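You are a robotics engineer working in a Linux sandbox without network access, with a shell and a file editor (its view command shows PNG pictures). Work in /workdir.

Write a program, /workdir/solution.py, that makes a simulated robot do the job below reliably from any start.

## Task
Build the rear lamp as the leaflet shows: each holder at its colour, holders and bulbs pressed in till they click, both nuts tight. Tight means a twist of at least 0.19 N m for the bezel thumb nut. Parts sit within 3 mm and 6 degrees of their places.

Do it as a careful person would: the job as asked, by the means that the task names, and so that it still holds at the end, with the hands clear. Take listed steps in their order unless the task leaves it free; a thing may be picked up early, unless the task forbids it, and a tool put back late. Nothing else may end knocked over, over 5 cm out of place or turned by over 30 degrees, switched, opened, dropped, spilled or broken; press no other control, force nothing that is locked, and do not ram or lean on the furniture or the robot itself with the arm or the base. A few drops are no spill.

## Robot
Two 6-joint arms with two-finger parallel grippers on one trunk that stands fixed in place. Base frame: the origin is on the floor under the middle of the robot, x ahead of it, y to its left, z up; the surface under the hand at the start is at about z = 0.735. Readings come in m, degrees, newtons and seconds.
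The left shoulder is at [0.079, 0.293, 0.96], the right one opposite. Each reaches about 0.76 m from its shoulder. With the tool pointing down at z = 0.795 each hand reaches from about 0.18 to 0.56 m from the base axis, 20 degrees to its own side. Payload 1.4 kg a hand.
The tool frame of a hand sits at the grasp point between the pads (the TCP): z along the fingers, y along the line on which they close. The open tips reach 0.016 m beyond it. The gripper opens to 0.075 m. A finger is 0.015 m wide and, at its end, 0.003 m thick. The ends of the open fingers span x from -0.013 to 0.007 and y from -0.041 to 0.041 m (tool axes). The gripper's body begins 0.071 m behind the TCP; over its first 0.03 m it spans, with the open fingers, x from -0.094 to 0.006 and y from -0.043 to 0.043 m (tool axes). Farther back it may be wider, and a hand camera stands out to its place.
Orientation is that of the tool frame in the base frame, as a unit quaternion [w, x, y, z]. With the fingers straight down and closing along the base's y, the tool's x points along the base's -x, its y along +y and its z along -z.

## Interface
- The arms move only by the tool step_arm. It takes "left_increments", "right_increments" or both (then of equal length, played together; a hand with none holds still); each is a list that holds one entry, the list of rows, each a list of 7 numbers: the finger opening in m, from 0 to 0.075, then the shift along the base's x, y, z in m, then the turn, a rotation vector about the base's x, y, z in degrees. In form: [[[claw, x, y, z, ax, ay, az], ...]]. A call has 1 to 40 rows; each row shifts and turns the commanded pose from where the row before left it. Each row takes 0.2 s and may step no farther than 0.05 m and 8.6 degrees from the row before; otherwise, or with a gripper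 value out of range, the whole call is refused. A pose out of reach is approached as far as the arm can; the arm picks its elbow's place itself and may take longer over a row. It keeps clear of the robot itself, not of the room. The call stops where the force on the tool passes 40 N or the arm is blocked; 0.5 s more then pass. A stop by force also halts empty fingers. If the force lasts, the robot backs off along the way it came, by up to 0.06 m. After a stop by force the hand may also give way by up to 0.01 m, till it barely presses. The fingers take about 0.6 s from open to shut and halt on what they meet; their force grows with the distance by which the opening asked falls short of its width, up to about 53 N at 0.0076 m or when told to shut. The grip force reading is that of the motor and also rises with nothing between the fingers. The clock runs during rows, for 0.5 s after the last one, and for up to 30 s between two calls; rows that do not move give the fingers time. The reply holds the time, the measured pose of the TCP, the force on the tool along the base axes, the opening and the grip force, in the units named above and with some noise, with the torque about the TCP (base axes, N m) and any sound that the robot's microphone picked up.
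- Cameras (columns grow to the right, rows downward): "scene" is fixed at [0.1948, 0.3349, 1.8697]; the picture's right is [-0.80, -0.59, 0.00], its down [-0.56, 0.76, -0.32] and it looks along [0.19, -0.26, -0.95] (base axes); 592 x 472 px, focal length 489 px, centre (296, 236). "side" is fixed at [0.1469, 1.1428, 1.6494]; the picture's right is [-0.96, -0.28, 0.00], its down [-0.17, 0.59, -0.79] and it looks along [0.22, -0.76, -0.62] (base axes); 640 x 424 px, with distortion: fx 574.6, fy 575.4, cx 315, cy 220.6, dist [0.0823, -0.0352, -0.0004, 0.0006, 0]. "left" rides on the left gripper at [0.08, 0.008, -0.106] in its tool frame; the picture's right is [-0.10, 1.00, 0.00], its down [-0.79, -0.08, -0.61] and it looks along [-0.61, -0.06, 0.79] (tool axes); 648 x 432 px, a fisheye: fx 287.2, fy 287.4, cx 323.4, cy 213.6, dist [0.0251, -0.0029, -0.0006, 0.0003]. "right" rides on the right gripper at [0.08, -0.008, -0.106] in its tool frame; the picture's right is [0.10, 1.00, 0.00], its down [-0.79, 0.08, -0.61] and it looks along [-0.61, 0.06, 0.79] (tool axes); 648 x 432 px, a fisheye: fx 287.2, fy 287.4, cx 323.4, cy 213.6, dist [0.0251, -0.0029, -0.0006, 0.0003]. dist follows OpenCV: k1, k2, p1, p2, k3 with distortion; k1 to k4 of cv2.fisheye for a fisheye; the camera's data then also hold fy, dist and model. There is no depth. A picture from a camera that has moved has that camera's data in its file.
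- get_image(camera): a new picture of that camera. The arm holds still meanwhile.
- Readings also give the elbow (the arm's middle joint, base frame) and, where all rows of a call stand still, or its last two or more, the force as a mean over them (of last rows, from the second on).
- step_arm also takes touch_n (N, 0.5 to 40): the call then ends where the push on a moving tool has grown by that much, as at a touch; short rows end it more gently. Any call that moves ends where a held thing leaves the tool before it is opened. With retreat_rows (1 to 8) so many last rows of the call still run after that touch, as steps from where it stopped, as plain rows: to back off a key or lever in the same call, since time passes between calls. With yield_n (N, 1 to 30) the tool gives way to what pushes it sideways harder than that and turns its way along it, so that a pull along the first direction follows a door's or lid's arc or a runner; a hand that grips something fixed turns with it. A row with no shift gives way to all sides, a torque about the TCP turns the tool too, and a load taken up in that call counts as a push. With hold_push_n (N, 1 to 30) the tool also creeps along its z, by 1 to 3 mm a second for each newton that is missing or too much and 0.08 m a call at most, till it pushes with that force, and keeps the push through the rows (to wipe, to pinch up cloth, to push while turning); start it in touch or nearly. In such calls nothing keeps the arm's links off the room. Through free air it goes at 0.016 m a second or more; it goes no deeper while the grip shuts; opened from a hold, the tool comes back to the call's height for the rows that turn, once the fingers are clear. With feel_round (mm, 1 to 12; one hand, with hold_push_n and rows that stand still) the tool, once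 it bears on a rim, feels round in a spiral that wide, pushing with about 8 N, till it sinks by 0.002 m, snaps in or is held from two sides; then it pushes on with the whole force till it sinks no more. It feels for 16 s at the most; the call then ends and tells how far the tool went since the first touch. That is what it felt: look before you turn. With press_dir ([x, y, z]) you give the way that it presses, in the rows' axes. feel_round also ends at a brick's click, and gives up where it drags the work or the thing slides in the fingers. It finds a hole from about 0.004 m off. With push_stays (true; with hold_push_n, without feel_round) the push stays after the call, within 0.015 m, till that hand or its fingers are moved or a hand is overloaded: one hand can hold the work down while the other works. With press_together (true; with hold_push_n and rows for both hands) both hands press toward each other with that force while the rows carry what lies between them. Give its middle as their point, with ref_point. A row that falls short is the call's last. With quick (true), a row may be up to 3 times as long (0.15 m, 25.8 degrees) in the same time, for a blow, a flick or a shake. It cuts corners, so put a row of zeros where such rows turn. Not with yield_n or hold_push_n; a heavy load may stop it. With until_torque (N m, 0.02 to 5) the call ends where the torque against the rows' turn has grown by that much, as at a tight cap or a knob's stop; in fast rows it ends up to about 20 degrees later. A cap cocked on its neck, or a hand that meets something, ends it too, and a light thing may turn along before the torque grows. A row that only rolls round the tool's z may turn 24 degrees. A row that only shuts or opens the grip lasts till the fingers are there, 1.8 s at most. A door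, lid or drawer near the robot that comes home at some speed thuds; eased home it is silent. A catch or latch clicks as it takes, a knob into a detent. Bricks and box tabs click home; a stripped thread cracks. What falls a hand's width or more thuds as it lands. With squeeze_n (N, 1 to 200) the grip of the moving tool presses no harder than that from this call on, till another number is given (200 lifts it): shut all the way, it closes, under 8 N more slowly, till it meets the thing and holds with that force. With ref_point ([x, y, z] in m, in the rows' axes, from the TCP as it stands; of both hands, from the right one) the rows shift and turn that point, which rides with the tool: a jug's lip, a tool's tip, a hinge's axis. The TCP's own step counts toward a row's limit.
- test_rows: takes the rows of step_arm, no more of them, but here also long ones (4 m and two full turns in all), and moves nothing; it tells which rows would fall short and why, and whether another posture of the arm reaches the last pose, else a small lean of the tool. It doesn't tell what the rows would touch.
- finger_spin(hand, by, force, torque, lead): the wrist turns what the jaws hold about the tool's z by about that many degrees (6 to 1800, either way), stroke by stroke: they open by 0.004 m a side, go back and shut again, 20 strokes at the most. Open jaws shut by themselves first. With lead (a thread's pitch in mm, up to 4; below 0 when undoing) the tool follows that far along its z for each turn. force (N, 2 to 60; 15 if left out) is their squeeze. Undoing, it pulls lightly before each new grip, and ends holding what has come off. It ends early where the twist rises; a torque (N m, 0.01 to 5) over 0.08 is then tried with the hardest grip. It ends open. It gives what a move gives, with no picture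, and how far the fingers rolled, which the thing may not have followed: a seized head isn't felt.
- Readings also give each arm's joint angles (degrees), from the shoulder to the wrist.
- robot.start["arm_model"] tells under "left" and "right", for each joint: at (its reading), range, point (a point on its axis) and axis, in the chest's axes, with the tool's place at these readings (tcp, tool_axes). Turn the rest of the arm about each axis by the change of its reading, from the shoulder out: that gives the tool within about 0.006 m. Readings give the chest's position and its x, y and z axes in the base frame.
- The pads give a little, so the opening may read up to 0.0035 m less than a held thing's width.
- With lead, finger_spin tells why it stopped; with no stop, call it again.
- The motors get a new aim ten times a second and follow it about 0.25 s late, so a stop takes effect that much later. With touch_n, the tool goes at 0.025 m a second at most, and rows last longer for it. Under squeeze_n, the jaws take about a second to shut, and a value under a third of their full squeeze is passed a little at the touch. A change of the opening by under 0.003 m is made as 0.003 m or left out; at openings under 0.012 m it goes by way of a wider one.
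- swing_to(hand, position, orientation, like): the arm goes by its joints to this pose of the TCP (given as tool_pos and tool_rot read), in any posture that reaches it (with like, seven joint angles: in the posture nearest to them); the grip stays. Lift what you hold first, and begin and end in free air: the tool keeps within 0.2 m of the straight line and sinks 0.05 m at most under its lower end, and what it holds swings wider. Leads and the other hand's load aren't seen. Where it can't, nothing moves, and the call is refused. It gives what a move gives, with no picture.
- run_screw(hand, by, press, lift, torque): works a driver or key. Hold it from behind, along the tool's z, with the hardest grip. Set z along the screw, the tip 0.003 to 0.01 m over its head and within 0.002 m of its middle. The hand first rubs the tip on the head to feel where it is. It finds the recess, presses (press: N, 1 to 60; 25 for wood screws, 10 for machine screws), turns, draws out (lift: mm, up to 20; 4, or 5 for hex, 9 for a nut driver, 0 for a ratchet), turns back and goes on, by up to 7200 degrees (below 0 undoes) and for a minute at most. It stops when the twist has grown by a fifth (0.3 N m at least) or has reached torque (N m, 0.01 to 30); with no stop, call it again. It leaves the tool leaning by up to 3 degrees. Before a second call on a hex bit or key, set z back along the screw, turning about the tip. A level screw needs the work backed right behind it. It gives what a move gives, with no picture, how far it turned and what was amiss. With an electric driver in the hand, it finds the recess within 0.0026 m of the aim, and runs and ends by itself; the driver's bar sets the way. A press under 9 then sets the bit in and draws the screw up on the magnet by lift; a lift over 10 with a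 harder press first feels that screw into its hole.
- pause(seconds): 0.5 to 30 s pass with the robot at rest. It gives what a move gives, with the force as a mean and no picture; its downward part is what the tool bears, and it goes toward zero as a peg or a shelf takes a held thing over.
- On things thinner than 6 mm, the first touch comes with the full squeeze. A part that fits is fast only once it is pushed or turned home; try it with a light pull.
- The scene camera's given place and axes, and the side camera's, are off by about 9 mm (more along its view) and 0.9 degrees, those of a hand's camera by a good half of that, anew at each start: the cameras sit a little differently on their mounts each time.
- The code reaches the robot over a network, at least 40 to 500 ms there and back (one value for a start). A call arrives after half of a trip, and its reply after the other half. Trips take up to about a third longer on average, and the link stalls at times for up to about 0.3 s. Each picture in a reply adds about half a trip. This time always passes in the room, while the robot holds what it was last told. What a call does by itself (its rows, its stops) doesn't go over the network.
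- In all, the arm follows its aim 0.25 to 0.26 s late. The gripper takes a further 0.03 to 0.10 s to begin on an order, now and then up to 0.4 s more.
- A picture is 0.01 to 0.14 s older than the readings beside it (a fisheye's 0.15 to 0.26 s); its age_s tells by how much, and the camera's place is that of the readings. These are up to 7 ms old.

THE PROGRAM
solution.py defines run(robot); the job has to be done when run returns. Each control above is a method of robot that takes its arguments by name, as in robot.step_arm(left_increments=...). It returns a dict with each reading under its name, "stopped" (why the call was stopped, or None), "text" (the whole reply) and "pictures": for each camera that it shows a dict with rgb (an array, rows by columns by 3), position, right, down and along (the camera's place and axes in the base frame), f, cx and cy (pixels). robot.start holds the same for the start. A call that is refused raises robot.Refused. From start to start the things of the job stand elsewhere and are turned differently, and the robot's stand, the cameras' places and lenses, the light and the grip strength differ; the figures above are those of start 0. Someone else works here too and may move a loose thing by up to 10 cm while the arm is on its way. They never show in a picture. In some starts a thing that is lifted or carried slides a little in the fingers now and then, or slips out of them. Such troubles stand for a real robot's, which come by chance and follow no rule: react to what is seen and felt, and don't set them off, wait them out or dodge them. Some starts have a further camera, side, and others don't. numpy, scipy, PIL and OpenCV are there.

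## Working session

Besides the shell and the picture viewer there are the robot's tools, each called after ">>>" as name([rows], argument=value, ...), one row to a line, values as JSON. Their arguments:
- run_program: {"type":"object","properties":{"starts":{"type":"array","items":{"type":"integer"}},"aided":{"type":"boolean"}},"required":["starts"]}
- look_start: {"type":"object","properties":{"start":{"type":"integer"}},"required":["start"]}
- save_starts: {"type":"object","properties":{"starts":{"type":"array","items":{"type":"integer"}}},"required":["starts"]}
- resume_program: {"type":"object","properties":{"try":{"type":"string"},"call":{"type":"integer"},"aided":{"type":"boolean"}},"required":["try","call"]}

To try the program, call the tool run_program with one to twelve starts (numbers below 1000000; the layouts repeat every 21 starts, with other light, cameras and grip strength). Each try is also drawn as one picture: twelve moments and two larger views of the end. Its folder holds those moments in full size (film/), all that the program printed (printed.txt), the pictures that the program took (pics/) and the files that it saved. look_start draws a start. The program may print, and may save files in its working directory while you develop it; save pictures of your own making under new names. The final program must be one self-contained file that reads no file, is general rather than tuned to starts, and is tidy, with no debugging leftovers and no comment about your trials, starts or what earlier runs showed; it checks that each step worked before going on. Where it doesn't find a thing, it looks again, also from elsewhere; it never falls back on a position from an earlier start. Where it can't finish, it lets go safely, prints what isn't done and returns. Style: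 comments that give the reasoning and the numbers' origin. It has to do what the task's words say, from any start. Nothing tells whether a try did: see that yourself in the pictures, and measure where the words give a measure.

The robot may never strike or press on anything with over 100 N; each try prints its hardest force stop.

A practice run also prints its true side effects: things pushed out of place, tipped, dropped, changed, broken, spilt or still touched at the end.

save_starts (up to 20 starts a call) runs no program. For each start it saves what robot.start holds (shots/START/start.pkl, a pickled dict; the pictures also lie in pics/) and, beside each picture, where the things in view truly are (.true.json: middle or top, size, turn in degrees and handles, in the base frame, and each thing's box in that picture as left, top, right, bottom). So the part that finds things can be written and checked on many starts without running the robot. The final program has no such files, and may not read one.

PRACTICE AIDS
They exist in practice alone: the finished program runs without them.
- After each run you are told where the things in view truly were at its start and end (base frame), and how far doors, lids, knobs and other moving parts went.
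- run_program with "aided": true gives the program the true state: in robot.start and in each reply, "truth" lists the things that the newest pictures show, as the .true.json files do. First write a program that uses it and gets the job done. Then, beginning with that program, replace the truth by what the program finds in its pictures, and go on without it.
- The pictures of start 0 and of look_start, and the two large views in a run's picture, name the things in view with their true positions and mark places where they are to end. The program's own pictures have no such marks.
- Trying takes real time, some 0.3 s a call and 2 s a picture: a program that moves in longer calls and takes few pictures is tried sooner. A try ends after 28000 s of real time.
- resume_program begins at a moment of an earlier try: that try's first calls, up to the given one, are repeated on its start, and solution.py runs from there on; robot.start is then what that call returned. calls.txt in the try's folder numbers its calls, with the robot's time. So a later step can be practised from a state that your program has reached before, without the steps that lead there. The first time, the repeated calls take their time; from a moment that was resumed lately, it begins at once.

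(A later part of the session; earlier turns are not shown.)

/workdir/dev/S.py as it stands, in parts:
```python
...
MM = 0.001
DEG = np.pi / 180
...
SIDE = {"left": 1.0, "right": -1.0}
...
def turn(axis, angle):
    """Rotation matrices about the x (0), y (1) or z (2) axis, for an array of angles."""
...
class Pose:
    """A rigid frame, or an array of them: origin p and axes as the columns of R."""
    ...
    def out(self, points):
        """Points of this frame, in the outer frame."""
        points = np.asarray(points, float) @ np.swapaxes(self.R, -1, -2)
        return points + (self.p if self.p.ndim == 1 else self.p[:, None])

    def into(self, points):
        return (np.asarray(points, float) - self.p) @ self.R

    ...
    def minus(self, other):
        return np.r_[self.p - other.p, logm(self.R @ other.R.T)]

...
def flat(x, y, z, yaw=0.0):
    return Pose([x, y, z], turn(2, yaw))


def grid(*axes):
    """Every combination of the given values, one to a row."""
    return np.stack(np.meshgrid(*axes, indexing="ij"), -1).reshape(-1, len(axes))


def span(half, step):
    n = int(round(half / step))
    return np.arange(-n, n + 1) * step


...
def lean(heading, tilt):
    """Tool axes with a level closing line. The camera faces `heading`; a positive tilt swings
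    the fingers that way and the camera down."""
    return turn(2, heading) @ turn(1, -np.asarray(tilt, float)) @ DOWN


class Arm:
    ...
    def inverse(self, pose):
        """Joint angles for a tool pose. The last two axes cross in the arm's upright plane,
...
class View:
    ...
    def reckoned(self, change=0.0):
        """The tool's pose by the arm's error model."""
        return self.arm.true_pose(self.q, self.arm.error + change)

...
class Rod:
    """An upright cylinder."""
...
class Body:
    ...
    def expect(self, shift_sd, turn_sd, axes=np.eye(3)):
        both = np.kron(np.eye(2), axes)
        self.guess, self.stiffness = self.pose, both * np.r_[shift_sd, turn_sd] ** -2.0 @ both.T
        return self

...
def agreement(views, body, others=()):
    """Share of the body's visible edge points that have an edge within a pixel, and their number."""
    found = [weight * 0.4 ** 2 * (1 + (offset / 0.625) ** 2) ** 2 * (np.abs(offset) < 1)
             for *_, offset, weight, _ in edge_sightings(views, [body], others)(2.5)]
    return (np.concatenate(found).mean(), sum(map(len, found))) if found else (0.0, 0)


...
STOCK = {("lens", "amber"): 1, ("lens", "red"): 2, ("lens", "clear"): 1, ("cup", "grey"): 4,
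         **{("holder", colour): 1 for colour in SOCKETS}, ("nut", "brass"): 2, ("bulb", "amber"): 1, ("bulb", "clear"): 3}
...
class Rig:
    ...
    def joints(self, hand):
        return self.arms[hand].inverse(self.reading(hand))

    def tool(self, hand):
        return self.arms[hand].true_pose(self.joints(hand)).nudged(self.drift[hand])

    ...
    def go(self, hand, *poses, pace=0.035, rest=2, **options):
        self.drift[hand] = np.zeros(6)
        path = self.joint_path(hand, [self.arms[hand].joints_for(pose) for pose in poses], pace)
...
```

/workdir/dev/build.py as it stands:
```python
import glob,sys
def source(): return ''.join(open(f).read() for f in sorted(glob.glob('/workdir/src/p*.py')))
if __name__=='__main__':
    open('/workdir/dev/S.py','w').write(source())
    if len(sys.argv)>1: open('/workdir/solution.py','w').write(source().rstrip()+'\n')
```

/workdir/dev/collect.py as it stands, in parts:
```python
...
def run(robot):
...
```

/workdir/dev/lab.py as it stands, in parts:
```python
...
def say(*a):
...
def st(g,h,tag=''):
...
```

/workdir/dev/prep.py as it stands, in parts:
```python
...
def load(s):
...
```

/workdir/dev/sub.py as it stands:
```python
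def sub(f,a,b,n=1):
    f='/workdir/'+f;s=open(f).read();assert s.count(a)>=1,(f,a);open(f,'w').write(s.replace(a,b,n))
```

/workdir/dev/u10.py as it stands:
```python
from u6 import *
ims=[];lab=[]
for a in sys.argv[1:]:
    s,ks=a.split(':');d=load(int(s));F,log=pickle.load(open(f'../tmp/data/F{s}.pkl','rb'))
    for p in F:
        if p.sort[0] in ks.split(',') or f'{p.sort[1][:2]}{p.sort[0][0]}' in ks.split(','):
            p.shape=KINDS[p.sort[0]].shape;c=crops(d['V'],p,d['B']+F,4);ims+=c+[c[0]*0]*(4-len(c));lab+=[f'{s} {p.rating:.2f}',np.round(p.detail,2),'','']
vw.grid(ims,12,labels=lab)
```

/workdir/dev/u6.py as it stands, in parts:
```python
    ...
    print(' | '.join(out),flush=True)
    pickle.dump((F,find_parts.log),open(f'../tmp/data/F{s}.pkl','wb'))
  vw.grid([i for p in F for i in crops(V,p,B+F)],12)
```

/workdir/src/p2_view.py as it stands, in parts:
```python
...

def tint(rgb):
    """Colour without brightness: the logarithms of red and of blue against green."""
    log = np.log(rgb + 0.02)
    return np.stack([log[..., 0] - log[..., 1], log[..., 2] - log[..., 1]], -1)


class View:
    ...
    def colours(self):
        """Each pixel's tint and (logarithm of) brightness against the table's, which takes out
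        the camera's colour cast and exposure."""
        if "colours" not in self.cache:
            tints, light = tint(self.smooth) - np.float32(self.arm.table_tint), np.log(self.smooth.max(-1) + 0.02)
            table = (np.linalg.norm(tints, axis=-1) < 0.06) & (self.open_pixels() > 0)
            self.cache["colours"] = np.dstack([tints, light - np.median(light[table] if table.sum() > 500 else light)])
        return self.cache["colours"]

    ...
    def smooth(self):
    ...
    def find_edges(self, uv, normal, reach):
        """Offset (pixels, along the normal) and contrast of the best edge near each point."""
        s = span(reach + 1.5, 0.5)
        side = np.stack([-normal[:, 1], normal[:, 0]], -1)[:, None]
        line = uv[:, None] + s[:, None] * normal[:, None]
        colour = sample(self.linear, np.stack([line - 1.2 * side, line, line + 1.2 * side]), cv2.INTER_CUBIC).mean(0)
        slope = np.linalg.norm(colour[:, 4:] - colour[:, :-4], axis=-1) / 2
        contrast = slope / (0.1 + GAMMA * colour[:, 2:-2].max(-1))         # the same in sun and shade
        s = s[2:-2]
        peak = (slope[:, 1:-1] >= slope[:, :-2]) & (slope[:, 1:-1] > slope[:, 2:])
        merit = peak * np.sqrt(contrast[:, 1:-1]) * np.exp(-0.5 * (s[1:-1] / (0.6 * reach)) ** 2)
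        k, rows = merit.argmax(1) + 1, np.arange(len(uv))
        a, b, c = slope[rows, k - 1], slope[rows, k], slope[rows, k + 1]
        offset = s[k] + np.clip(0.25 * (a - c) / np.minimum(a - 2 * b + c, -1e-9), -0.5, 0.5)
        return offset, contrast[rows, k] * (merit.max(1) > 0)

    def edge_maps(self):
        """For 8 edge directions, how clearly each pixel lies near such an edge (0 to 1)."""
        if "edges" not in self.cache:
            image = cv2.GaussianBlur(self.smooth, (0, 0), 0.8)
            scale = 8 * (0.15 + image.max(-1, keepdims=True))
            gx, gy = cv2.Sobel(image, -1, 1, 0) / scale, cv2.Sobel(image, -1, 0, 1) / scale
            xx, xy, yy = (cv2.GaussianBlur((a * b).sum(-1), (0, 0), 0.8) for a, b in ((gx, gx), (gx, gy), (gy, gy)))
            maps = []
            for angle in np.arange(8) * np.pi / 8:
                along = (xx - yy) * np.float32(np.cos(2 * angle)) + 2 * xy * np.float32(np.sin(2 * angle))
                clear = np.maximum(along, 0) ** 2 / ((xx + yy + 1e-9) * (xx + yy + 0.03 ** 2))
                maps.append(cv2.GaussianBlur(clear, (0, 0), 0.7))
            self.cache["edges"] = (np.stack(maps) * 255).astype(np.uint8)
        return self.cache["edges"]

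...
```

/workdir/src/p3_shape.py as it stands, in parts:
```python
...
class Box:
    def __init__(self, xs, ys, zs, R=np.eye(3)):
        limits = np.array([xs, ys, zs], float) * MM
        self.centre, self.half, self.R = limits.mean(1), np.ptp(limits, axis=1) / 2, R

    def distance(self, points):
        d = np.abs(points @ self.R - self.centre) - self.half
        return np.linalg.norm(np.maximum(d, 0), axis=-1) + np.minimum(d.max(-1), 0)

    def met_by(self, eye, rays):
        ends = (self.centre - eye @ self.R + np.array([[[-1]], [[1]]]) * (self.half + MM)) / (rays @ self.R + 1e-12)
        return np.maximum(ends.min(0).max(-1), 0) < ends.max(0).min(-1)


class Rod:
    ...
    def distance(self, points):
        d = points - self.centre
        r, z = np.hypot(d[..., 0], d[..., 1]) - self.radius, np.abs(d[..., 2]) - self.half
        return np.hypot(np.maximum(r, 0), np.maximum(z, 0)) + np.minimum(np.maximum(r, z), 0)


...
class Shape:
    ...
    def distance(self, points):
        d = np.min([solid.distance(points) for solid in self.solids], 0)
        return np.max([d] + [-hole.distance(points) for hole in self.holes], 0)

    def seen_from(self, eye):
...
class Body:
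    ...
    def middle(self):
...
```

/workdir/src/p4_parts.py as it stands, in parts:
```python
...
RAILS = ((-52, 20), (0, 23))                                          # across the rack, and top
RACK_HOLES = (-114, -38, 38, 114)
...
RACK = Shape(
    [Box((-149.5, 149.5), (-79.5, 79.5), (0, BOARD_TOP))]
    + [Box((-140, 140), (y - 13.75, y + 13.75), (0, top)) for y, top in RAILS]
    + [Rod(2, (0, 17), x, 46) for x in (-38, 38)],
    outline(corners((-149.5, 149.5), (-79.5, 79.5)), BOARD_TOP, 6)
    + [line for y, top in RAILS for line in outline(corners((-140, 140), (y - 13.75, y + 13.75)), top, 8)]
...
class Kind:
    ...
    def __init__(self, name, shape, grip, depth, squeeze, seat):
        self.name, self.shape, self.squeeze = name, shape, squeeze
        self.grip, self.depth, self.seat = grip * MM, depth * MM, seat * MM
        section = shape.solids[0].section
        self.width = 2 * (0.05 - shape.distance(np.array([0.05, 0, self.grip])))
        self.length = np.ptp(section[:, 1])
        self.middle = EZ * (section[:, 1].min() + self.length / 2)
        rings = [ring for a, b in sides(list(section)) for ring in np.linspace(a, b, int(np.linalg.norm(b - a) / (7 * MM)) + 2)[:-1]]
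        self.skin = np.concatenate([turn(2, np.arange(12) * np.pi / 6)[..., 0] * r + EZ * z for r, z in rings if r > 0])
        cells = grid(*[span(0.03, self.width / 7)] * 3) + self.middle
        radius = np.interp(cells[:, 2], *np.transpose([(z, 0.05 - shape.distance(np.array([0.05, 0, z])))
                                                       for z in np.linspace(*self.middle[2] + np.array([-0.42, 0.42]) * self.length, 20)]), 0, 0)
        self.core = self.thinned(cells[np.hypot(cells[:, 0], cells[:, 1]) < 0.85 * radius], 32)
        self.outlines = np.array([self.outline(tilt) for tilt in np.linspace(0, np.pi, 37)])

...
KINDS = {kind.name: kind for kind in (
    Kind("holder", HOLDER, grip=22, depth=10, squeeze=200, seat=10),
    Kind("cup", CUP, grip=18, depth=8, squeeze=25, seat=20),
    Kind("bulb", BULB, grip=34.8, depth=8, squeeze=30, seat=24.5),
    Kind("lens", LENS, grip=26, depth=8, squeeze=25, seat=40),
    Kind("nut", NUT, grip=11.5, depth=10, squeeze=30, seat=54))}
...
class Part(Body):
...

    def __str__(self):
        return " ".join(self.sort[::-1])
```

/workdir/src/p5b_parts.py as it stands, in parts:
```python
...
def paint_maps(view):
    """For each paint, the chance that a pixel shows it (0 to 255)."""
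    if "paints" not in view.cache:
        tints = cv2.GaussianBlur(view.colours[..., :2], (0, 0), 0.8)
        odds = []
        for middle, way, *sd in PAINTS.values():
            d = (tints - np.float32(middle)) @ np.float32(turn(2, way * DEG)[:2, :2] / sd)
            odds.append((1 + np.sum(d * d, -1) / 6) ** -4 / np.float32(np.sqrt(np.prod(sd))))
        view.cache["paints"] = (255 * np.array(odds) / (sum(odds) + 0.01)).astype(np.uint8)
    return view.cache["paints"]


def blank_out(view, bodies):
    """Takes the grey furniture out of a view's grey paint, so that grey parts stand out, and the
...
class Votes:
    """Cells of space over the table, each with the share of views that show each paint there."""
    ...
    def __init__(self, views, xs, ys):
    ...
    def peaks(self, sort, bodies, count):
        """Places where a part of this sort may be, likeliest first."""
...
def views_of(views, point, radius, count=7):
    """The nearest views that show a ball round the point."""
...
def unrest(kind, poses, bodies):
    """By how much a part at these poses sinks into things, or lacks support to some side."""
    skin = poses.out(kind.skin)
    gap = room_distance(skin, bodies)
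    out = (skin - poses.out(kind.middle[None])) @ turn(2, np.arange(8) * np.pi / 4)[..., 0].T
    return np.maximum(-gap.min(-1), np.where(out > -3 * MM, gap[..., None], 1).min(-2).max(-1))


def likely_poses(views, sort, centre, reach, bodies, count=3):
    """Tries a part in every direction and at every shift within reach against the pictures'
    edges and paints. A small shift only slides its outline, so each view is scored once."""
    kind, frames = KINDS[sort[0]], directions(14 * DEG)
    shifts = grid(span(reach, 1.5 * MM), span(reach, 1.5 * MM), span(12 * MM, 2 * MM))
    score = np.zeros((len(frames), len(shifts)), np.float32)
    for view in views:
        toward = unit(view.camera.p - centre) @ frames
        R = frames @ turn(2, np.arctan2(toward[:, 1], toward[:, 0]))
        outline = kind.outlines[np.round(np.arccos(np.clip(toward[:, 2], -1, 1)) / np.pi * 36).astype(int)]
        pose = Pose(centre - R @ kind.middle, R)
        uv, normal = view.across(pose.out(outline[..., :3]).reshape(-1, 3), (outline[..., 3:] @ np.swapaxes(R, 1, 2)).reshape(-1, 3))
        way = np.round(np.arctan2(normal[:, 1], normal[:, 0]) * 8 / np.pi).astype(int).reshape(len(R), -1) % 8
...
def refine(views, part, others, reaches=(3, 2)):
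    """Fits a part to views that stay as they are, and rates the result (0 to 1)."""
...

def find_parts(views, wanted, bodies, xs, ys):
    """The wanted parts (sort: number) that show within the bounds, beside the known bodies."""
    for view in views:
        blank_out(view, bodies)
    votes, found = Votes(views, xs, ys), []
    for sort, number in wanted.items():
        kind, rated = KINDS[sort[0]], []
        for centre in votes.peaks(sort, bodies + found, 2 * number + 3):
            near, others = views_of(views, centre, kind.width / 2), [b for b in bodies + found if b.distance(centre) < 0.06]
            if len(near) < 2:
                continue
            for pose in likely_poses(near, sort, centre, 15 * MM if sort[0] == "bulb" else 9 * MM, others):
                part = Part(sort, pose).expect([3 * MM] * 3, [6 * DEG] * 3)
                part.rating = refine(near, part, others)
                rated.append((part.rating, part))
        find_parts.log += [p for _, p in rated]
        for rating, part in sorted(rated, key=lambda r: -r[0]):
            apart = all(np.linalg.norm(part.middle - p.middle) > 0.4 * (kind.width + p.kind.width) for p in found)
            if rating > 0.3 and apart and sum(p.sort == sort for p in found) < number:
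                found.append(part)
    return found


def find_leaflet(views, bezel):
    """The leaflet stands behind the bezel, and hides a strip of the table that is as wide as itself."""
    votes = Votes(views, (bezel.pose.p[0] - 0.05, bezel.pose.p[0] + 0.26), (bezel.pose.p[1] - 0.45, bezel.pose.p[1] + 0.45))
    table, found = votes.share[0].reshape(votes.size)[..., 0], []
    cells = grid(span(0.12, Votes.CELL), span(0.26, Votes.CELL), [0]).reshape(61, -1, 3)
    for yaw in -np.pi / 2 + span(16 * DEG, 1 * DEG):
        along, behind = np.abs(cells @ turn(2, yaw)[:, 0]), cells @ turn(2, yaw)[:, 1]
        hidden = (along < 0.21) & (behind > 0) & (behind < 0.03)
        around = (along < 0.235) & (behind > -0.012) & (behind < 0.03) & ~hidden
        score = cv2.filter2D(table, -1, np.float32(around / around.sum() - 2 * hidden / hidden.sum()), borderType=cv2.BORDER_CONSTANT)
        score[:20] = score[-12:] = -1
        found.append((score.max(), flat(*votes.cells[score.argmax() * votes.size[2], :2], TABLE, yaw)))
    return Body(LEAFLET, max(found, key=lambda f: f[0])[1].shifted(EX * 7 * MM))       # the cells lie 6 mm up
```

```bash
cd /workdir/dev && python3 - <<'E'
from sub import sub
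sub('src/p3_shape.py','''        d = np.abs(points @ self.R - self.centre) - self.half
        return np.linalg.norm(np.maximum(d, 0), axis=-1) + np.minimum(d.max(-1), 0)
''','''        points = points if self.R is None else points @ self.R
        x, y, z = (np.abs(points[..., i] - self.centre[i]) - self.half[i] for i in range(3))
        return np.sqrt(sum(np.maximum(d, 0) ** 2 for d in (x, y, z))) + np.minimum(np.maximum(np.maximum(x, y), z), 0)
''')
sub('src/p3_shape.py','def __init__(self, xs, ys, zs, R=np.eye(3)):','def __init__(self, xs, ys, zs, R=None):')
sub('src/p3_shape.py','''        ends = (self.centre - eye @ self.R + np.array([[[-1]], [[1]]]) * (self.half + MM)) / (rays @ self.R + 1e-12)
        return np.maximum(ends.min(0).max(-1), 0) < ends.max(0).min(-1)
''','''        eye, rays = (eye, rays) if self.R is None else (eye @ self.R, rays @ self.R)
        ends = (self.centre - eye + np.array([[-1], [1]]) * (self.half + MM))[..., None] / (rays.T + 1e-12)
        return np.maximum(ends.min(0).max(0), 0) < ends.max(0).min(0)
''')
sub('src/p3_shape.py','''        d = points - self.centre
        r, z = np.hypot(d[..., 0], d[..., 1]) - self.radius, np.abs(d[..., 2]) - self.half
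        return np.hypot(np.maximum(r, 0), np.maximum(z, 0)) + np.minimum(np.maximum(r, z), 0)
''','''        x, y, z = (points[..., i] - self.centre[i] for i in range(3))
        r, z = np.sqrt(x * x + y * y) - self.radius, np.abs(z) - self.half
        return np.sqrt(np.maximum(r, 0) ** 2 + np.maximum(z, 0) ** 2) + np.minimum(np.maximum(r, z), 0)
''')
sub('src/p3_shape.py','''        d = np.min([solid.distance(points) for solid in self.solids], 0)
        return np.max([d] + [-hole.distance(points) for hole in self.holes], 0)
''','''        d = np.array(np.min([solid.distance(points) for solid in self.solids], 0))
        near = d < 3 * MM
        if self.holes and near.any():
            d[near] = np.max([d[near]] + [-hole.distance(points[near]) for hole in self.holes], 0)
        return d
''')
sub('src/p2_view.py','def tint(rgb):','''def brightest(rgb):
    return np.maximum(np.maximum(rgb[..., 0], rgb[..., 1]), rgb[..., 2])


def tint(rgb):''')
sub('src/p2_view.py','np.log(self.smooth.max(-1) + 0.02)','np.log(brightest(self.smooth) + 0.02)')
sub('src/p2_view.py','colour[:, 2:-2].max(-1))','brightest(colour[:, 2:-2]))')
sub('src/p2_view.py','image.max(-1, keepdims=True))','brightest(image)[..., None])')
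sub('src/p2_view.py','cv2.GaussianBlur((a * b).sum(-1), (0, 0), 0.8)','cv2.GaussianBlur((a * b) @ np.ones(3, np.float32), (0, 0), 0.8)')
sub('src/p5b_parts.py','(1 + np.sum(d * d, -1) / 6) ** -4 /','1 / np.square(np.square(1 + (d[..., 0] ** 2 + d[..., 1] ** 2) / 6)) /')
sub('src/p5b_parts.py','''    return np.maximum(-gap.min(-1), np.where(out > -3 * MM, gap[..., None], 1).min(-2).max(-1))''','''    return np.maximum(-gap.min(-1), np.where(out > -3 * MM, gap[..., None, :], 1).min(-1).max(-1))''')
sub('src/p5b_parts.py','''out = (skin - poses.out(kind.middle[None])) @ turn(2, np.arange(8) * np.pi / 4)[..., 0].T''','''out = turn(2, np.arange(8) * np.pi / 4)[..., 0] @ np.swapaxes(skin - poses.out(kind.middle[None]), -1, -2)''')
E
python3 build.py; python3 -c "
from u6 import *
import cProfile,pstats
d=load(111);find_parts.log=[]
cProfile.run('F=find_parts(d[\"V\"],STOCK,d[\"B\"],(0.28,0.8),(-0.68,0.72))','../tmp/prof')
pstats.Stats('../tmp/prof').sort_stats('tottime').print_stats(14)" | cut -c1-150 | tail -20
```

```text
   Ordered by: internal time
   List reduced from 339 to 14 due to restriction <14>

   ncalls  tottime  percall  cumtime  percall filename:lineno(function)
   301434    6.198    0.000    6.198    0.000 {method 'reduce' of 'numpy.ufunc' objects}
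       66    4.699    0.071   14.212    0.215 /workdir/dev/S.py:1072(likely_poses)
    56444    1.707    0.000    1.720    0.000 /workdir/dev/S.py:88(into)
    34827    1.279    0.000    1.802    0.000 /workdir/dev/S.py:295(pixel)
     1687    1.135    0.001    2.822    0.002 /workdir/dev/S.py:992(paint_maps)
    29082    1.048    0.000    4.381    0.000 /workdir/dev/S.py:642(hides)
      238    0.934    0.004    4.494    0.019 /workdir/dev/S.py:1017(room_distance)
     6562    0.820    0.000    0.820    0.000 {remap}
    19216    0.769    0.000    0.967    0.000 /workdir/dev/S.py:495(distance)
     5420    0.672    0.000    2.222    0.000 /workdir/dev/S.py:380(find_edges)
     5181    0.589    0.000    0.660    0.000 /workdir/dev/S.py:514(distance)
    10503    0.498    0.000    3.129    0.000 /workdir/dev/S.py:605(distance)
    43570    0.496    0.000    0.592    0.000 /workdir/dev/S.py:83(out)
```

```bash
cd /workdir/dev && python3 - <<'E'
from sub import sub
sub('src/p4_parts.py','''        self.outlines = np.array(''','''        self.hull = Rod(self.width / 2 / MM, np.array([section[:, 1].min(), section[:, 1].max()]) / MM)
        self.outlines = np.array(''')
sub('src/p4_parts.py','''    def __str__(self):''','''    def overlaps(self, other):
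        return any((b.kind.hull.distance(b.pose.into(a.pose.out(a.kind.core))) < -2 * MM).mean() > 0.1
                   for a, b in ((self, other), (other, self)))

    def __str__(self):''')
s=open('../src/p5b_parts.py').read()
a=s.index('def find_parts(');b=s.index('def find_leaflet(')
s=s[:a]+'''def rack_places(kind, bodies):
    """The poses in which parts of this kind stand in the rack's holes."""
    y, z = {"holder": (RAILS[0][0], 9.8), "bulb": (RAILS[1][0], 7.5)}.get(kind.name, (None, None))
    return [body.pose @ flat(x * MM, y * MM, z * MM) for body in bodies if body.shape is RACK and z for x in RACK_HOLES]


def find_parts(views, wanted, bodies, xs, ys):
    """The wanted parts (sort: number) that show within the bounds, beside the known bodies."""
    for view in views:
        blank_out(view, bodies)
    votes, found = Votes(views, xs, ys), []
    for sort, number in wanted.items():
        kind, rated = KINDS[sort[0]], []
        trials = [(pose.out(kind.middle), pose) for pose in rack_places(kind, bodies)]
        trials = [(centre, pose) for centre, pose in trials if xs[0] < centre[0] < xs[1] and ys[0] < centre[1] < ys[1]]
        for centre, standing in trials + [(centre, None) for centre in votes.peaks(sort, bodies + found, 2 * number + 3)]:
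            near, others = views_of(views, centre, kind.width / 2), [b for b in bodies + found if b.distance(centre) < 0.06]
            if len(near) < 2:
                continue
            for pose in [standing] if standing else likely_poses(near, sort, centre, others):
                part = Part(sort, pose).expect([3 * MM] * 3, [6 * DEG] * 3)
                part.rating = refine(near, part, others)
                rated.append(part)
        find_parts.log += rated
        for part in sorted(rated, key=lambda part: -part.rating):
            if part.rating > 0.3 and sum(p.sort == sort for p in found) < number and not any(map(part.overlaps, found)):
                found.append(part)
    return found


'''+s[b:]
open('../src/p5b_parts.py','w').write(s)
sub('src/p5b_parts.py','def likely_poses(views, sort, centre, reach, bodies, count=3):','def likely_poses(views, sort, centre, bodies, count=3):')
sub('src/p5b_parts.py','shifts = grid(span(reach, 1.5 * MM), span(reach, 1.5 * MM), span(12 * MM, 2 * MM))','shifts = grid(span(15 * MM, 1.5 * MM), span(15 * MM, 1.5 * MM), span(10 * MM, 2 * MM))')
E
python3 build.py; export OMP_NUM_THREADS=1 OPENBLAS_NUM_THREADS=1; (python3 u6.py 106 107 108 109 110 111 112 113 114 115 116 > ../tmp/a.txt &  python3 u6.py 117 118 119 120 121 122 123 124 125 126 > ../tmp/b.txt; wait); cat ../tmp/a.txt ../tmp/b.txt
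```

```text
== 106 17 35
aml 0.83/0.18 e1,0 | rel 0.88/0.20 e0,0 | rel 0.82/0.20 e1,0 | cll 0.85/0.25 e2,1 | grc 0.82/0.39 e1,0 | grc 0.80/0.39 e1,0 | grc 0.80/0.39 e1,0 | grc 0.78/0.39 e1,0 | orh 0.63/0.62 t0 | reh 0.86/0.35 e1,-0 | blh 0.84/0.36 e1,-1 | whh 0.52/0.59 t179 | brn 0.69/0.35 t44 | brn 0.68/0.35 t1 | amb 0.68/0.30 e2,1 | clb 0.68/0.60 t81 | clb 0.53/0.60 e1,1
== 107 18 33
aml 0.82/0.32 e1,1 | rel 0.94/0.24 e2,1 | rel 0.90/0.24 e2,0 | cll 0.86/0.23 e1,0 | grc 0.78/0.36 e1,0 | grc 0.75/0.36 e1,0 | grc 0.65/0.36 e1,0 | grc 0.65/0.36 e2,7 | orh 0.73/0.40 e1,2 | reh 0.90/0.43 e2,1 | blh 0.83/0.36 e2,-2 | whh 0.89/0.45 t0 | brn 0.80/0.36 t2 | brn 0.73/0.36 t1 | amb 0.70/0.24 e2,2 | clb 0.64/0.49 e2,-0 | clb 0.62/0.49 t1 | clb 0.59/0.49 e3,-8
== 108 18 34
aml 0.82/0.24 e3,-1 | rel 0.91/0.25 e5,0 | rel 0.85/0.25 e3,1 | cll 0.84/0.26 e3,0 | grc 0.79/0.37 e4,0 | grc 0.79/0.37 e3,0 | grc 0.79/0.37 e4,0 | grc 0.73/0.37 e6,-2 | orh 0.77/0.39 e2,3 | reh 0.73/0.29 e4,0 | blh 0.68/0.37 e4,3 | whh 0.82/0.42 t1 | brn 0.75/0.40 t1 | brn 0.65/0.40 t0 | amb 0.62/0.36 e3,1 | clb 0.55/0.58 e5,10 | clb 0.55/0.58 t97 | clb 0.54/0.58 t53
== 109 18 35
aml 0.82/0.27 e2,1 | rel 0.90/0.27 e3,1 | rel 0.82/0.27 e1,1 | cll 0.84/0.29 e5,2 | grc 0.81/0.44 e3,0 | grc 0.81/0.44 e2,0 | grc 0.77/0.44 e2,0 | grc 0.74/0.44 e1,1 | orh 0.87/0.26 e2,0 | reh 0.85/0.29 e4,-2 | blh 0.82/0.39 e4,-3 | whh 0.89/0.53 t0 | brn 0.81/0.43 t3 | brn 0.80/0.43 t1 | amb 0.66/0.29 e3,1 | clb 0.61/0.51 e4,3 | clb 0.59/0.51 t84 | clb 0.41/0.51 t84
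== 110 18 34
aml 0.80/0.19 e4,1 | rel 0.88/0.25 e4,-2 | rel 0.78/0.25 e1,-1 | cll 0.77/0.00 e3,1 | grc 0.82/0.35 e3,0 | grc 0.81/0.35 e3,1 | grc 0.80/0.35 e4,0 | grc 0.78/0.35 e3,0 | orh 0.81/0.33 e2,-2 | reh 0.79/0.44 e3,-2 | blh 0.79/0.39 e4,3 | whh 0.87/0.50 t0 | brn 0.78/0.38 t2 | brn 0.70/0.38 t2 | amb 0.67/0.37 e2,2 | clb 0.59/0.60 t81 | clb 0.59/0.60 e3,1 | clb 0.56/0.60 e3,1
== 111 18 37
aml 0.84/0.26 e3,0 | rel 0.95/0.23 e3,1 | rel 0.86/0.23 e3,0 | cll 0.82/0.33 e3,1 | grc 0.78/0.37 e3,0 | grc 0.76/0.37 e4,0 | grc 0.74/0.37 e2,0 | grc 0.73/0.37 e2,1 | orh 0.71/0.31 e2,0 | reh 0.81/0.36 e4,0 | blh 0.82/0.39 e5,-2 | whh 0.88/0.44 t1 | brn 0.46/0.35 t125 | brn 0.45/0.35 t154 | amb 0.54/0.29 e3,2 | clb 0.44/0.45 t98 | clb 0.40/0.45 e4,1 | clb 0.39/0.45 t124
== 112 18 36
aml 0.77/0.22 e0,1 | rel 0.83/0.26 e1,1 | rel 0.71/0.26 e1,0 | cll 0.74/0.42 e2,1 | grc 0.81/0.38 e2,-1 | grc 0.78/0.38 e1,0 | grc 0.74/0.38 e2,0 | grc 0.74/0.38 e2,0 | orh 0.73/0.37 e2,3 | reh 0.80/0.31 e2,-2 | blh 0.79/0.37 e2,-1 | whh 0.86/0.54 t0 | brn 0.87/0.47 t2 | brn 0.81/0.47 t9 | amb 0.73/0.25 e3,0 | clb 0.62/0.54 e2,1 | clb 0.55/0.54 t1 | clb 0.53/0.54 e2,1
== 113 18 35
aml 0.77/0.30 e5,-1 | rel 0.84/0.24 e3,1 | rel 0.71/0.24 e5,-0 | cll 0.79/0.19 e4,0 | grc 0.81/0.40 e6,0 | grc 0.78/0.40 e3,0 | grc 0.78/0.40 e5,0 | grc 0.75/0.40 e3,0 | orh 0.85/0.39 e3,1 | reh 0.91/0.39 e4,1 | blh 0.85/0.38 e5,1 | whh 0.87/0.40 t88 | brn 0.81/0.44 t1 | brn 0.78/0.44 t2 | amb 0.72/0.35 e3,0 | clb 0.63/0.52 e4,2 | clb 0.56/0.52 e6,14 | clb 0.51/0.52 t82
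== 114 18 36
aml 0.87/0.19 e1,0 | rel 0.89/0.32 e2,1 | rel 0.88/0.32 e1,1 | cll 0.89/0.24 e2,1 | grc 0.78/0.43 e1,0 | grc 0.76/0.43 e1,0 | grc 0.75/0.43 e1,0 | grc 0.75/0.43 e1,1 | orh 0.88/0.31 e1,1 | reh 0.88/0.35 e1,1 | blh 0.83/0.36 e1,3 | whh 0.85/0.48 t0 | brn 0.52/0.33 t1 | brn 0.45/0.33 t0 | amb 0.64/0.31 e2,3 | clb 0.42/0.53 e1,1 | clb 0.40/0.53 t126 | clb 0.39/0.53 t0
== 115 18 34
aml 0.86/0.36 e1,0 | rel 0.92/0.17 e1,0 | rel 0.85/0.17 e0,0 | cll 0.83/0.37 e2,0 | grc 0.83/0.40 e0,0 | grc 0.78/0.40 e1,0 | grc 0.74/0.40 e1,0 | grc 0.67/0.40 e1,0 | orh 0.71/0.42 e1,-5 | reh 0.79/0.40 e1,1 | blh 0.93/0.40 e1,1 | whh 0.91/0.60 t0 | brn 0.85/0.41 t3 | brn 0.66/0.41 t55 | amb 0.67/0.30 e2,2 | clb 0.58/0.60 e2,-0 | clb 0.50/0.60 e1,3 | clb 0.46/0.60 t1
== 116 18 35
aml 0.82/0.26 e1,1 | rel 0.93/0.19 e2,1 | rel 0.82/0.19 e1,-0 | cll 0.73/0.27 e1,1 | grc 0.82/0.47 e1,-1 | grc 0.82/0.47 e1,0 | grc 0.78/0.47 e1,0 | grc 0.72/0.47 e1,0 | orh 0.82/0.29 e1,-1 | reh 0.78/0.34 e1,-2 | blh 0.78/0.40 e1,1 | whh 0.87/0.51 t1 | brn 0.68/0.39 t3 | brn 0.52/0.39 t26 | amb 0.59/0.35 e1,2 | clb 0.52/0.48 e2,-1 | clb 0.48/0.48 t85 | clb 0.45/0.48 t1
== 117 18 35
aml 0.85/0.32 e2,1 | rel 0.92/0.22 e1,-0 | rel 0.84/0.22 e2,-3 | cll 0.86/0.27 e2,1 | grc 0.82/0.45 e1,0 | grc 0.79/0.45 e1,0 | grc 0.76/0.45 e2,0 | grc 0.74/0.45 e2,0 | orh 0.85/0.38 e1,1 | reh 0.84/0.40 e2,3 | blh 0.80/0.40 e2,-2 | whh 0.91/0.46 t1 | brn 0.87/0.41 t2 | brn 0.63/0.41 t0 | amb 0.66/0.32 e2,0 | clb 0.62/0.54 t82 | clb 0.55/0.54 e6,0 | clb 0.47/0.54 t99
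== 118 18 34
aml 0.81/0.29 e6,1 | rel 0.92/0.24 e5,1 | rel 0.80/0.24 e8,0 | cll 0.87/0.26 e4,0 | grc 0.81/0.40 e4,0 | grc 0.80/0.40 e3,1 | grc 0.71/0.40 e6,1 | grc 0.66/0.40 e8,134 | orh 0.81/0.29 e4,2 | reh 0.87/0.47 e6,-2 | blh 0.79/0.40 e8,1 | whh 0.90/0.40 t0 | brn 0.71/0.44 t3 | brn 0.59/0.44 t3 | amb 0.56/0.31 e8,2 | clb 0.60/0.52 t82 | clb 0.57/0.52 e10,8 | clb 0.47/0.52 e9,-0
== 119 18 35
aml 0.81/0.25 e1,1 | rel 0.83/0.24 e1,-1 | rel 0.72/0.24 e2,-6 | cll 0.81/0.29 e3,1 | grc 0.81/0.47 e1,0 | grc 0.80/0.47 e1,0 | grc 0.75/0.47 e0,0 | grc 0.73/0.47 e1,1 | orh 0.80/0.31 e1,0 | reh 0.85/0.35 e1,1 | blh 0.76/0.38 e1,-3 | whh 0.81/0.50 t94 | brn 0.77/0.39 t2 | brn 0.74/0.39 t88 | amb 0.65/0.33 e1,2 | clb 0.63/0.54 t82 | clb 0.50/0.54 e2,-16 | clb 0.49/0.54 e1,1
== 120 18 33
aml 0.83/0.35 e2,0 | rel 0.88/0.20 e3,1 | rel 0.69/0.20 e2,-7 | cll 0.82/0.41 e1,0 | grc 0.86/0.37 e3,0 | grc 0.80/0.37 e3,0 | grc 0.71/0.37 e3,0 | grc 0.69/0.37 e3,-3 | orh 0.87/0.41 e2,-1 | reh 0.84/0.37 e3,-1 | blh 0.95/0.40 e3,0 | whh 0.92/0.57 t1 | brn 0.85/0.40 t3 | brn 0.77/0.40 t1 | amb 0.56/0.54 e8,-39 | clb 0.69/0.53 e3,-0 | clb 0.54/0.53 t1 | clb 0.45/0.53 t84
== 121 18 34
aml 0.82/0.34 e4,0 | rel 0.84/0.23 e3,0 | rel 0.83/0.23 e6,-0 | cll 0.80/0.37 e5,1 | grc 0.79/0.44 e4,0 | grc 0.78/0.44 e4,0 | grc 0.78/0.44 e5,0 | grc 0.69/0.44 e3,1 | orh 0.74/0.34 e3,2 | reh 0.73/0.60 e4,-4 | blh 0.74/0.37 e5,-2 | whh 0.88/0.33 t0 | brn 0.59/0.40 t6 | brn 0.58/0.40 t1 | amb 0.44/0.43 e3,1 | clb 0.43/0.62 e1,-1 | clb 0.43/0.62 t85 | clb 0.42/0.62 e2,2
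== 122 18 36
aml 0.85/0.21 e6,0 | rel 0.88/0.24 e7,0 | rel 0.84/0.24 e5,1 | cll 0.80/0.23 e5,2 | grc 0.79/0.38 e3,0 | grc 0.79/0.38 e6,0 | grc 0.77/0.38 e4,0 | grc 0.77/0.38 e7,0 | orh 0.90/0.29 e4,1 | reh 0.85/0.71 e7,1 | blh 0.85/0.41 e7,-2 | whh 0.90/0.45 t0 | brn 0.86/0.40 t2 | brn 0.72/0.40 t1 | amb 0.71/0.40 e6,0 | clb 0.62/0.47 e8,-5 | clb 0.49/0.47 t1 | clb 0.48/0.47 t69
== 123 18 35
aml 0.75/0.25 e4,0 | rel 0.83/0.28 e2,0 | rel 0.82/0.28 e4,0 | cll 0.86/0.25 e4,1 | grc 0.87/0.42 e4,0 | grc 0.80/0.42 e4,0 | grc 0.78/0.42 e2,0 | grc 0.77/0.42 e3,0 | orh 0.75/0.30 e2,-2 | reh 0.83/0.37 e6,-1 | blh 0.83/0.37 e6,-2 | whh 0.90/0.49 t1 | brn 0.72/0.34 t7 | brn 0.63/0.34 t3 | amb 0.72/0.32 e4,1 | clb 0.61/0.56 t81 | clb 0.60/0.56 e5,1 | clb 0.52/0.56 e5,0
== 124 18 34
aml 0.82/0.31 e3,1 | rel 0.85/0.27 e3,0 | rel 0.85/0.27 e2,0 | cll 0.82/0.28 e2,1 | grc 0.80/0.45 e2,0 | grc 0.80/0.45 e3,0 | grc 0.78/0.45 e3,0 | grc 0.74/0.45 e3,0 | orh 0.85/0.45 e2,1 | reh 0.84/0.35 e3,1 | blh 0.85/0.36 e4,1 | whh 0.91/0.55 t0 | brn 0.87/0.49 t2 | brn 0.73/0.49 t2 | amb 0.75/0.33 e4,1 | clb 0.68/0.49 t82 | clb 0.59/0.49 e3,0 | clb 0.57/0.49 e3,0
== 125 18 35
aml 0.88/0.26 e0,1 | rel 0.90/0.21 e1,0 | rel 0.55/0.21 e3,-10 | cll 0.80/0.45 e1,1 | grc 0.80/0.60 e1,0 | grc 0.80/0.60 e1,0 | grc 0.77/0.60 e1,1 | grc 0.64/0.60 t97 | orh 0.89/0.30 e0,1 | reh 0.84/0.47 e2,1 | blh 0.89/0.38 e2,-2 | whh 0.90/0.59 t0 | brn 0.84/0.35 t2 | brn 0.64/0.35 t1 | amb 0.67/0.43 e1,2 | clb 0.52/0.54 e2,16 | clb 0.51/0.54 t27 | clb 0.51/0.54 t0
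== 126 18 34
aml 0.81/0.38 e1,0 | rel 0.87/0.23 e1,1 | rel 0.86/0.23 e1,1 | cll 0.75/0.38 e1,-0 | grc 0.79/0.38 e1,0 | grc 0.77/0.38 e1,1 | grc 0.73/0.38 e1,0 | grc 0.73/0.38 e2,-1 | orh 0.63/0.63 t0 | reh 0.83/0.46 e1,-1 | blh 0.88/0.36 e1,1 | whh 0.42/0.49 t112 | brn 0.86/0.48 t2 | brn 0.75/0.48 t1 | amb 0.66/0.31 e1,0 | clb 0.58/0.53 e1,1 | clb 0.49/0.53 e2,0 | clb 0.47/0.53 t69
```

```bash
cd /workdir/dev && python3 u10.py 111:nut,clb 114:nut,clb 116:nut 115:nut 119:nut 120:amb 121:amb,clb 125:clb 108:clb 109:clb 117:clb 122:clb
```

```text
(no output)
```

View /workdir/tmp/m.png

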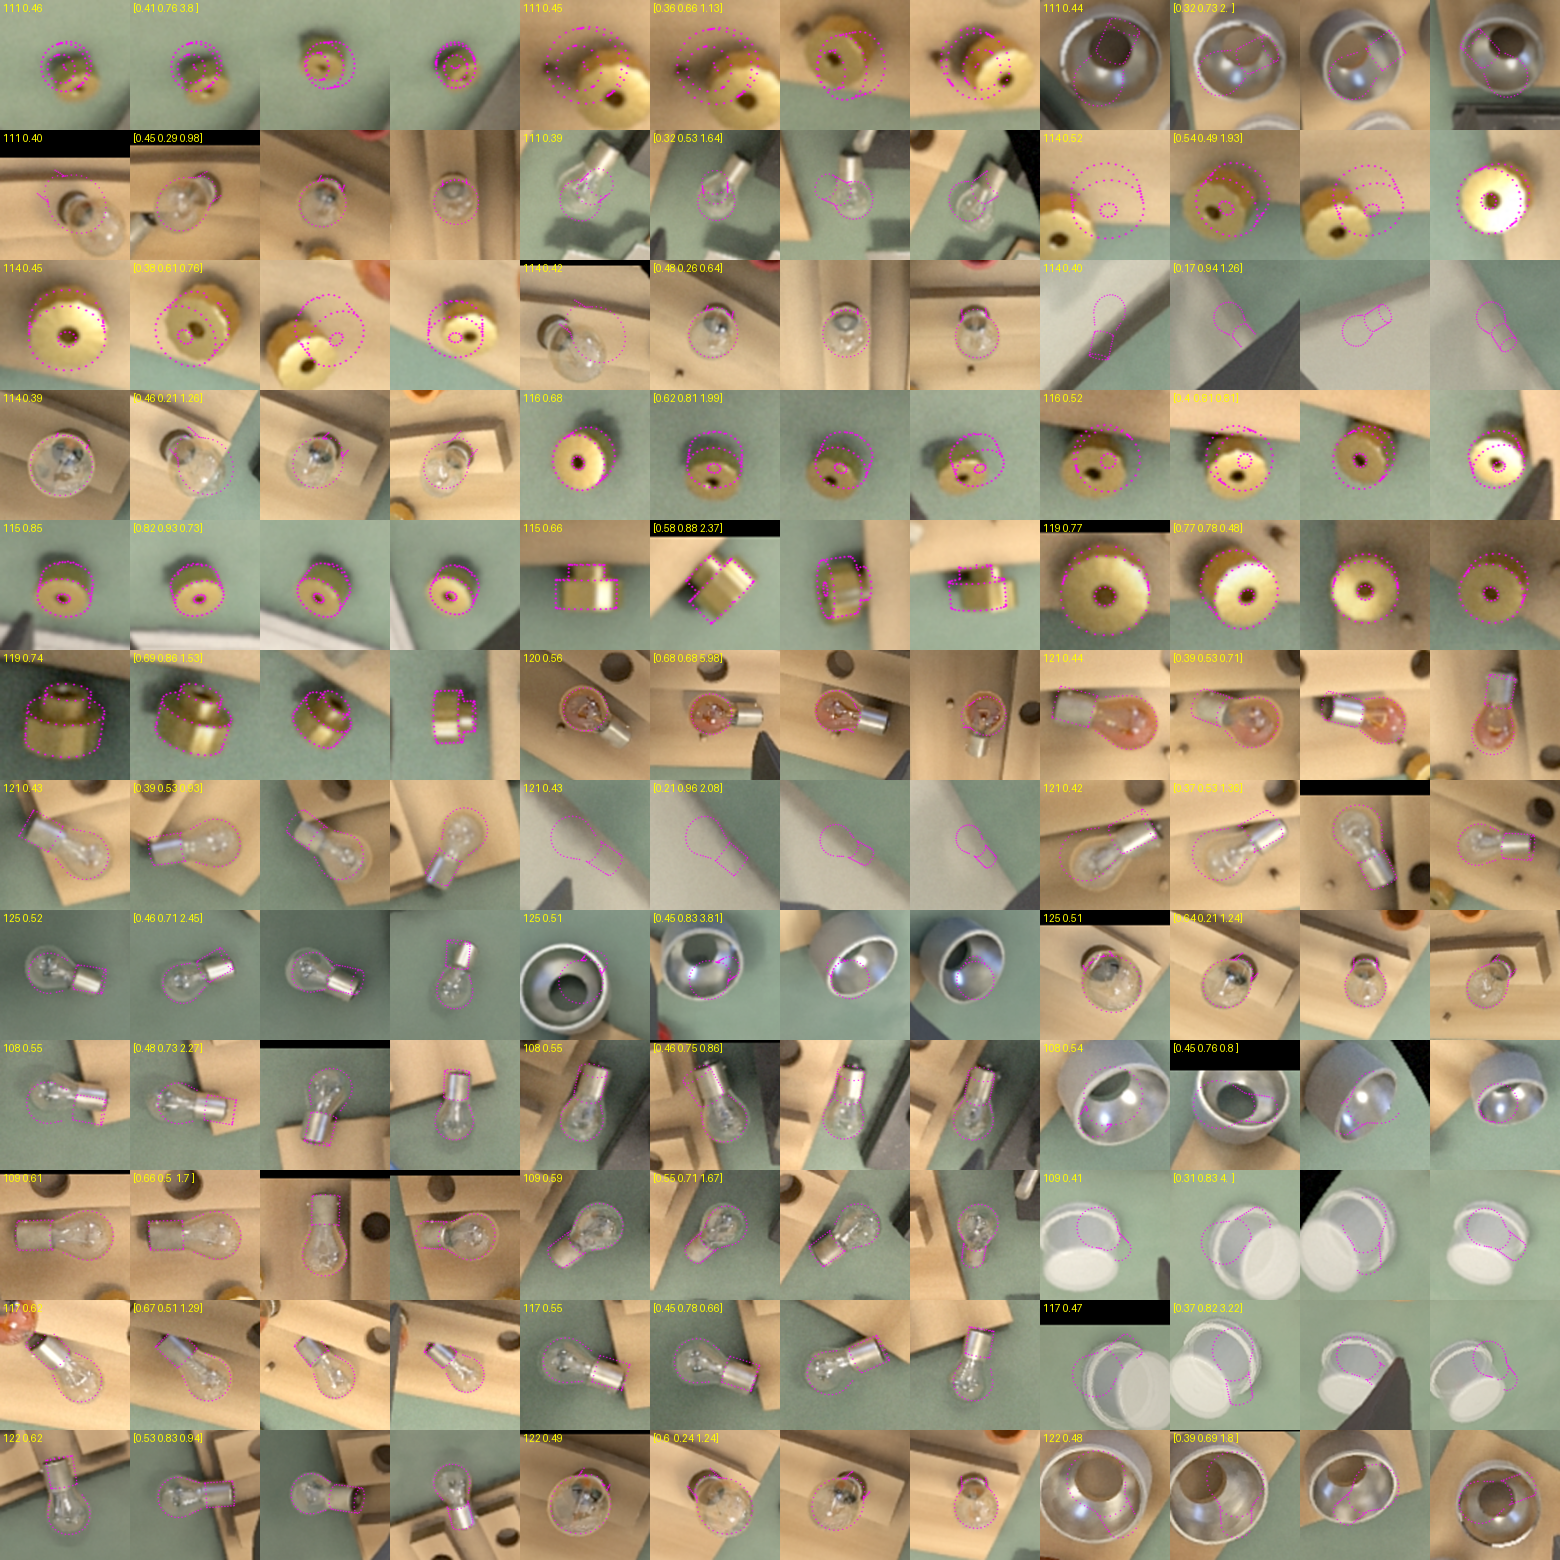

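```bash
cd /workdir/dev && cat > v3.py <<'E'
from u6 import *
d=load(111);F,log=pickle.load(open('../tmp/data/F111.pkl','rb'))
b=[p for p in F if p.sort==('bulb','clear')][0];c=min([p for p in F if p.sort[0]=='cup'],key=lambda p:np.linalg.norm(p.middle-b.middle))
print(b.middle*1000,c.middle*1000,b.overlaps(c),c.kind.hull.radius,c.kind.hull.half,c.kind.hull.centre,c.kind.width)
for s in (111,114,116):
    d=load(s);V=d['V'];F,log=pickle.load(open(f'../tmp/data/F{s}.pkl','rb'))
    for p in [p for p in F if p.sort[0]=='nut']:
        for v in views_of(V,p.middle,0.012,4): print(s,V.index(v),v.q/DEG,v.tool.minus(v.reckoned())/s6,np.round(agreement([v],d['B'][2]),2))
E
python3 v3.py
```

```text
[485.69 310.26 774.76] [487.06 311.52 755.96] False 0.025200002 0.013000000000000001 [0.   0.   0.01] 0.050400004
111 46 [-2.83 72.61 17.93 70.3  -0.82  1.41] [-0.74 -0.02 -0.88 -0.32  0.11  0.27] [  0.11 185.  ]
111 45 [-2.82 72.58 17.99 70.27 -0.82  1.4 ] [-0.64  0.22 -0.17 -0.2   0.18  0.  ] [  0.12 183.  ]
111 47 [11.55 55.2  52.01 53.8  -0.41  1.8 ] [-0.53 -0.41  0.21  0.04 -0.19 -0.17] [  0.82 214.  ]
111 44 [-17.48  66.11  29.7   64.47  -0.92   1.02] [-0.13 -0.1  -0.32 -0.09  0.03  0.03] [  0.1 131. ]
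111 46 [-2.83 72.61 17.93 70.3  -0.82  1.41] [-0.74 -0.02 -0.88 -0.32  0.11  0.27] [  0.11 185.  ]
111 45 [-2.82 72.58 17.99 70.27 -0.82  1.4 ] [-0.64  0.22 -0.17 -0.2   0.18  0.  ] [  0.12 183.  ]
111 47 [11.55 55.2  52.01 53.8  -0.41  1.8 ] [-0.53 -0.41  0.21  0.04 -0.19 -0.17] [  0.82 214.  ]
111 44 [-17.48  66.11  29.7   64.47  -0.92   1.02] [-0.13 -0.1  -0.32 -0.09  0.03  0.03] [  0.1 131. ]
114 45 [-10.77  72.5   17.3   70.86  -1.58   1.32] [ 0.14  0.18 -0.87  0.09  0.04 -0.35] [  0.13 135.  ]
114 46 [ 4.14 62.11 38.87 60.59 -1.58  1.17] [-1.01 -0.03 -1.16 -0.36  0.17  0.31] [  0.12 198.  ]
114 44 [-16.7   69.48  24.02  67.68  -1.38   0.99] [-0.9   1.06  0.63  0.2  -0.02  0.31] [  0.1 142. ]
114 24 [ 0.36 51.83 54.17 72.91  0.14 84.32] [ 0.  0.  0.  0.  0. -0.] [  0.64 415.  ]
114 46 [ 4.14 62.11 38.87 60.59 -1.58  1.17] [-1.01 -0.03 -1.16 -0.36  0.17  0.31] [  0.12 198.  ]
114 47 [19.31 55.65 50.69 55.32 -1.24  0.97] [-0.53  0.17 -0.12 -0.06 -0.18 -0.  ] [  0.87 125.  ]
114 45 [-10.77  72.5   17.3   70.86  -1.58   1.32] [ 0.14  0.18 -0.87  0.09  0.04 -0.35] [  0.13 135.  ]
114 23 [ 0.82 45.77 64.24 60.38  4.75 28.47] [-0.06 -0.38  0.58 -0.11 -0.16 -0.16] [  0.71 379.  ]
116 24 [ 0.49 52.58 52.86 74.15  0.12 84.19] [ 0.33 -0.38 -0.16 -0.04  0.   -0.09] [  0.57 406.  ]
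116 45 [-3.96 73.78 13.76 75.99 -1.61  0.85] [ 0.21  1.11 -0.5  -0.14 -0.01  0.08] [  0.22 207.  ]
116 46 [ 3.95 73.01 16.04 74.88 -1.65  0.9 ] [-0.75  1.21 -0.17 -0.15  0.02  0.33] [  0.13 201.  ]
116 44 [-17.48  73.7   13.76  76.4   -1.5    0.8 ] [ 0.5  -0.15  0.42  0.01 -0.15 -0.08] [  0.17 166.  ]
116 46 [ 3.95 73.01 16.04 74.88 -1.65  0.9 ] [-0.75  1.21 -0.17 -0.15  0.02  0.33] [  0.13 201.  ]
116 45 [-3.96 73.78 13.76 75.99 -1.61  0.85] [ 0.21  1.11 -0.5  -0.14 -0.01  0.08] [  0.22 207.  ]
116 47 [19.15 61.25 39.98 63.1  -1.3   0.71] [-0.39 -1.05 -0.21  0.01 -0.02 -0.09] [  0.85 141.  ]
116 24 [ 0.49 52.58 52.86 74.15  0.12 84.19] [ 0.33 -0.38 -0.16 -0.04  0.   -0.09] [  0.57 406.  ]
```

```bash
cd /workdir && sed -n 96,116p runs/010_start111/calls.txt | tr '\n' ';'; cat runs/010_start111/printed.txt | tail -3; cat > solution.py <<'E'
import sys; sys.path.insert(0,'/workdir/dev')
from lab import *
def run(robot):
    g=Rig(robot);h='right'
    a=g.arms[h];s=SIDE[h]
    for r,t,bs in ((0.42,0,(6,24,42)),(0.54,20,(36,21,6,-9,-24))):
        for b in bs:
            p=a.base+r*turn(2,s*b*DEG)[:,0];p[2]=0.855
            g.go(h,Pose(p,lean(s*b*DEG,t*DEG)));st(g,h,f'{r} {b}');say('   q',g.joints(h)/DEG,g.reply['right_joint angles'],a.inverse(g.aim[h])/DEG)
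E
```

```text
96 133.0 s step_arm;97 133.1 s get_image;98 134.9 s step_arm;99 135.0 s get_image;100 136.8 s step_arm;101 136.9 s get_image;102 138.7 s step_arm;103 138.8 s get_image;104 140.6 s step_arm;105 140.7 s get_image;106 141.7 s step_arm;107 141.8 s get_image;108 144.2 s step_arm;109 144.3 s get_image;110 146.3 s step_arm;111 146.4 s get_image;112 147.2 s step_arm;113 147.3 s get_image;114 149.3 s step_arm;115 149.4 s get_image;116 153.8 s step_arm;
```

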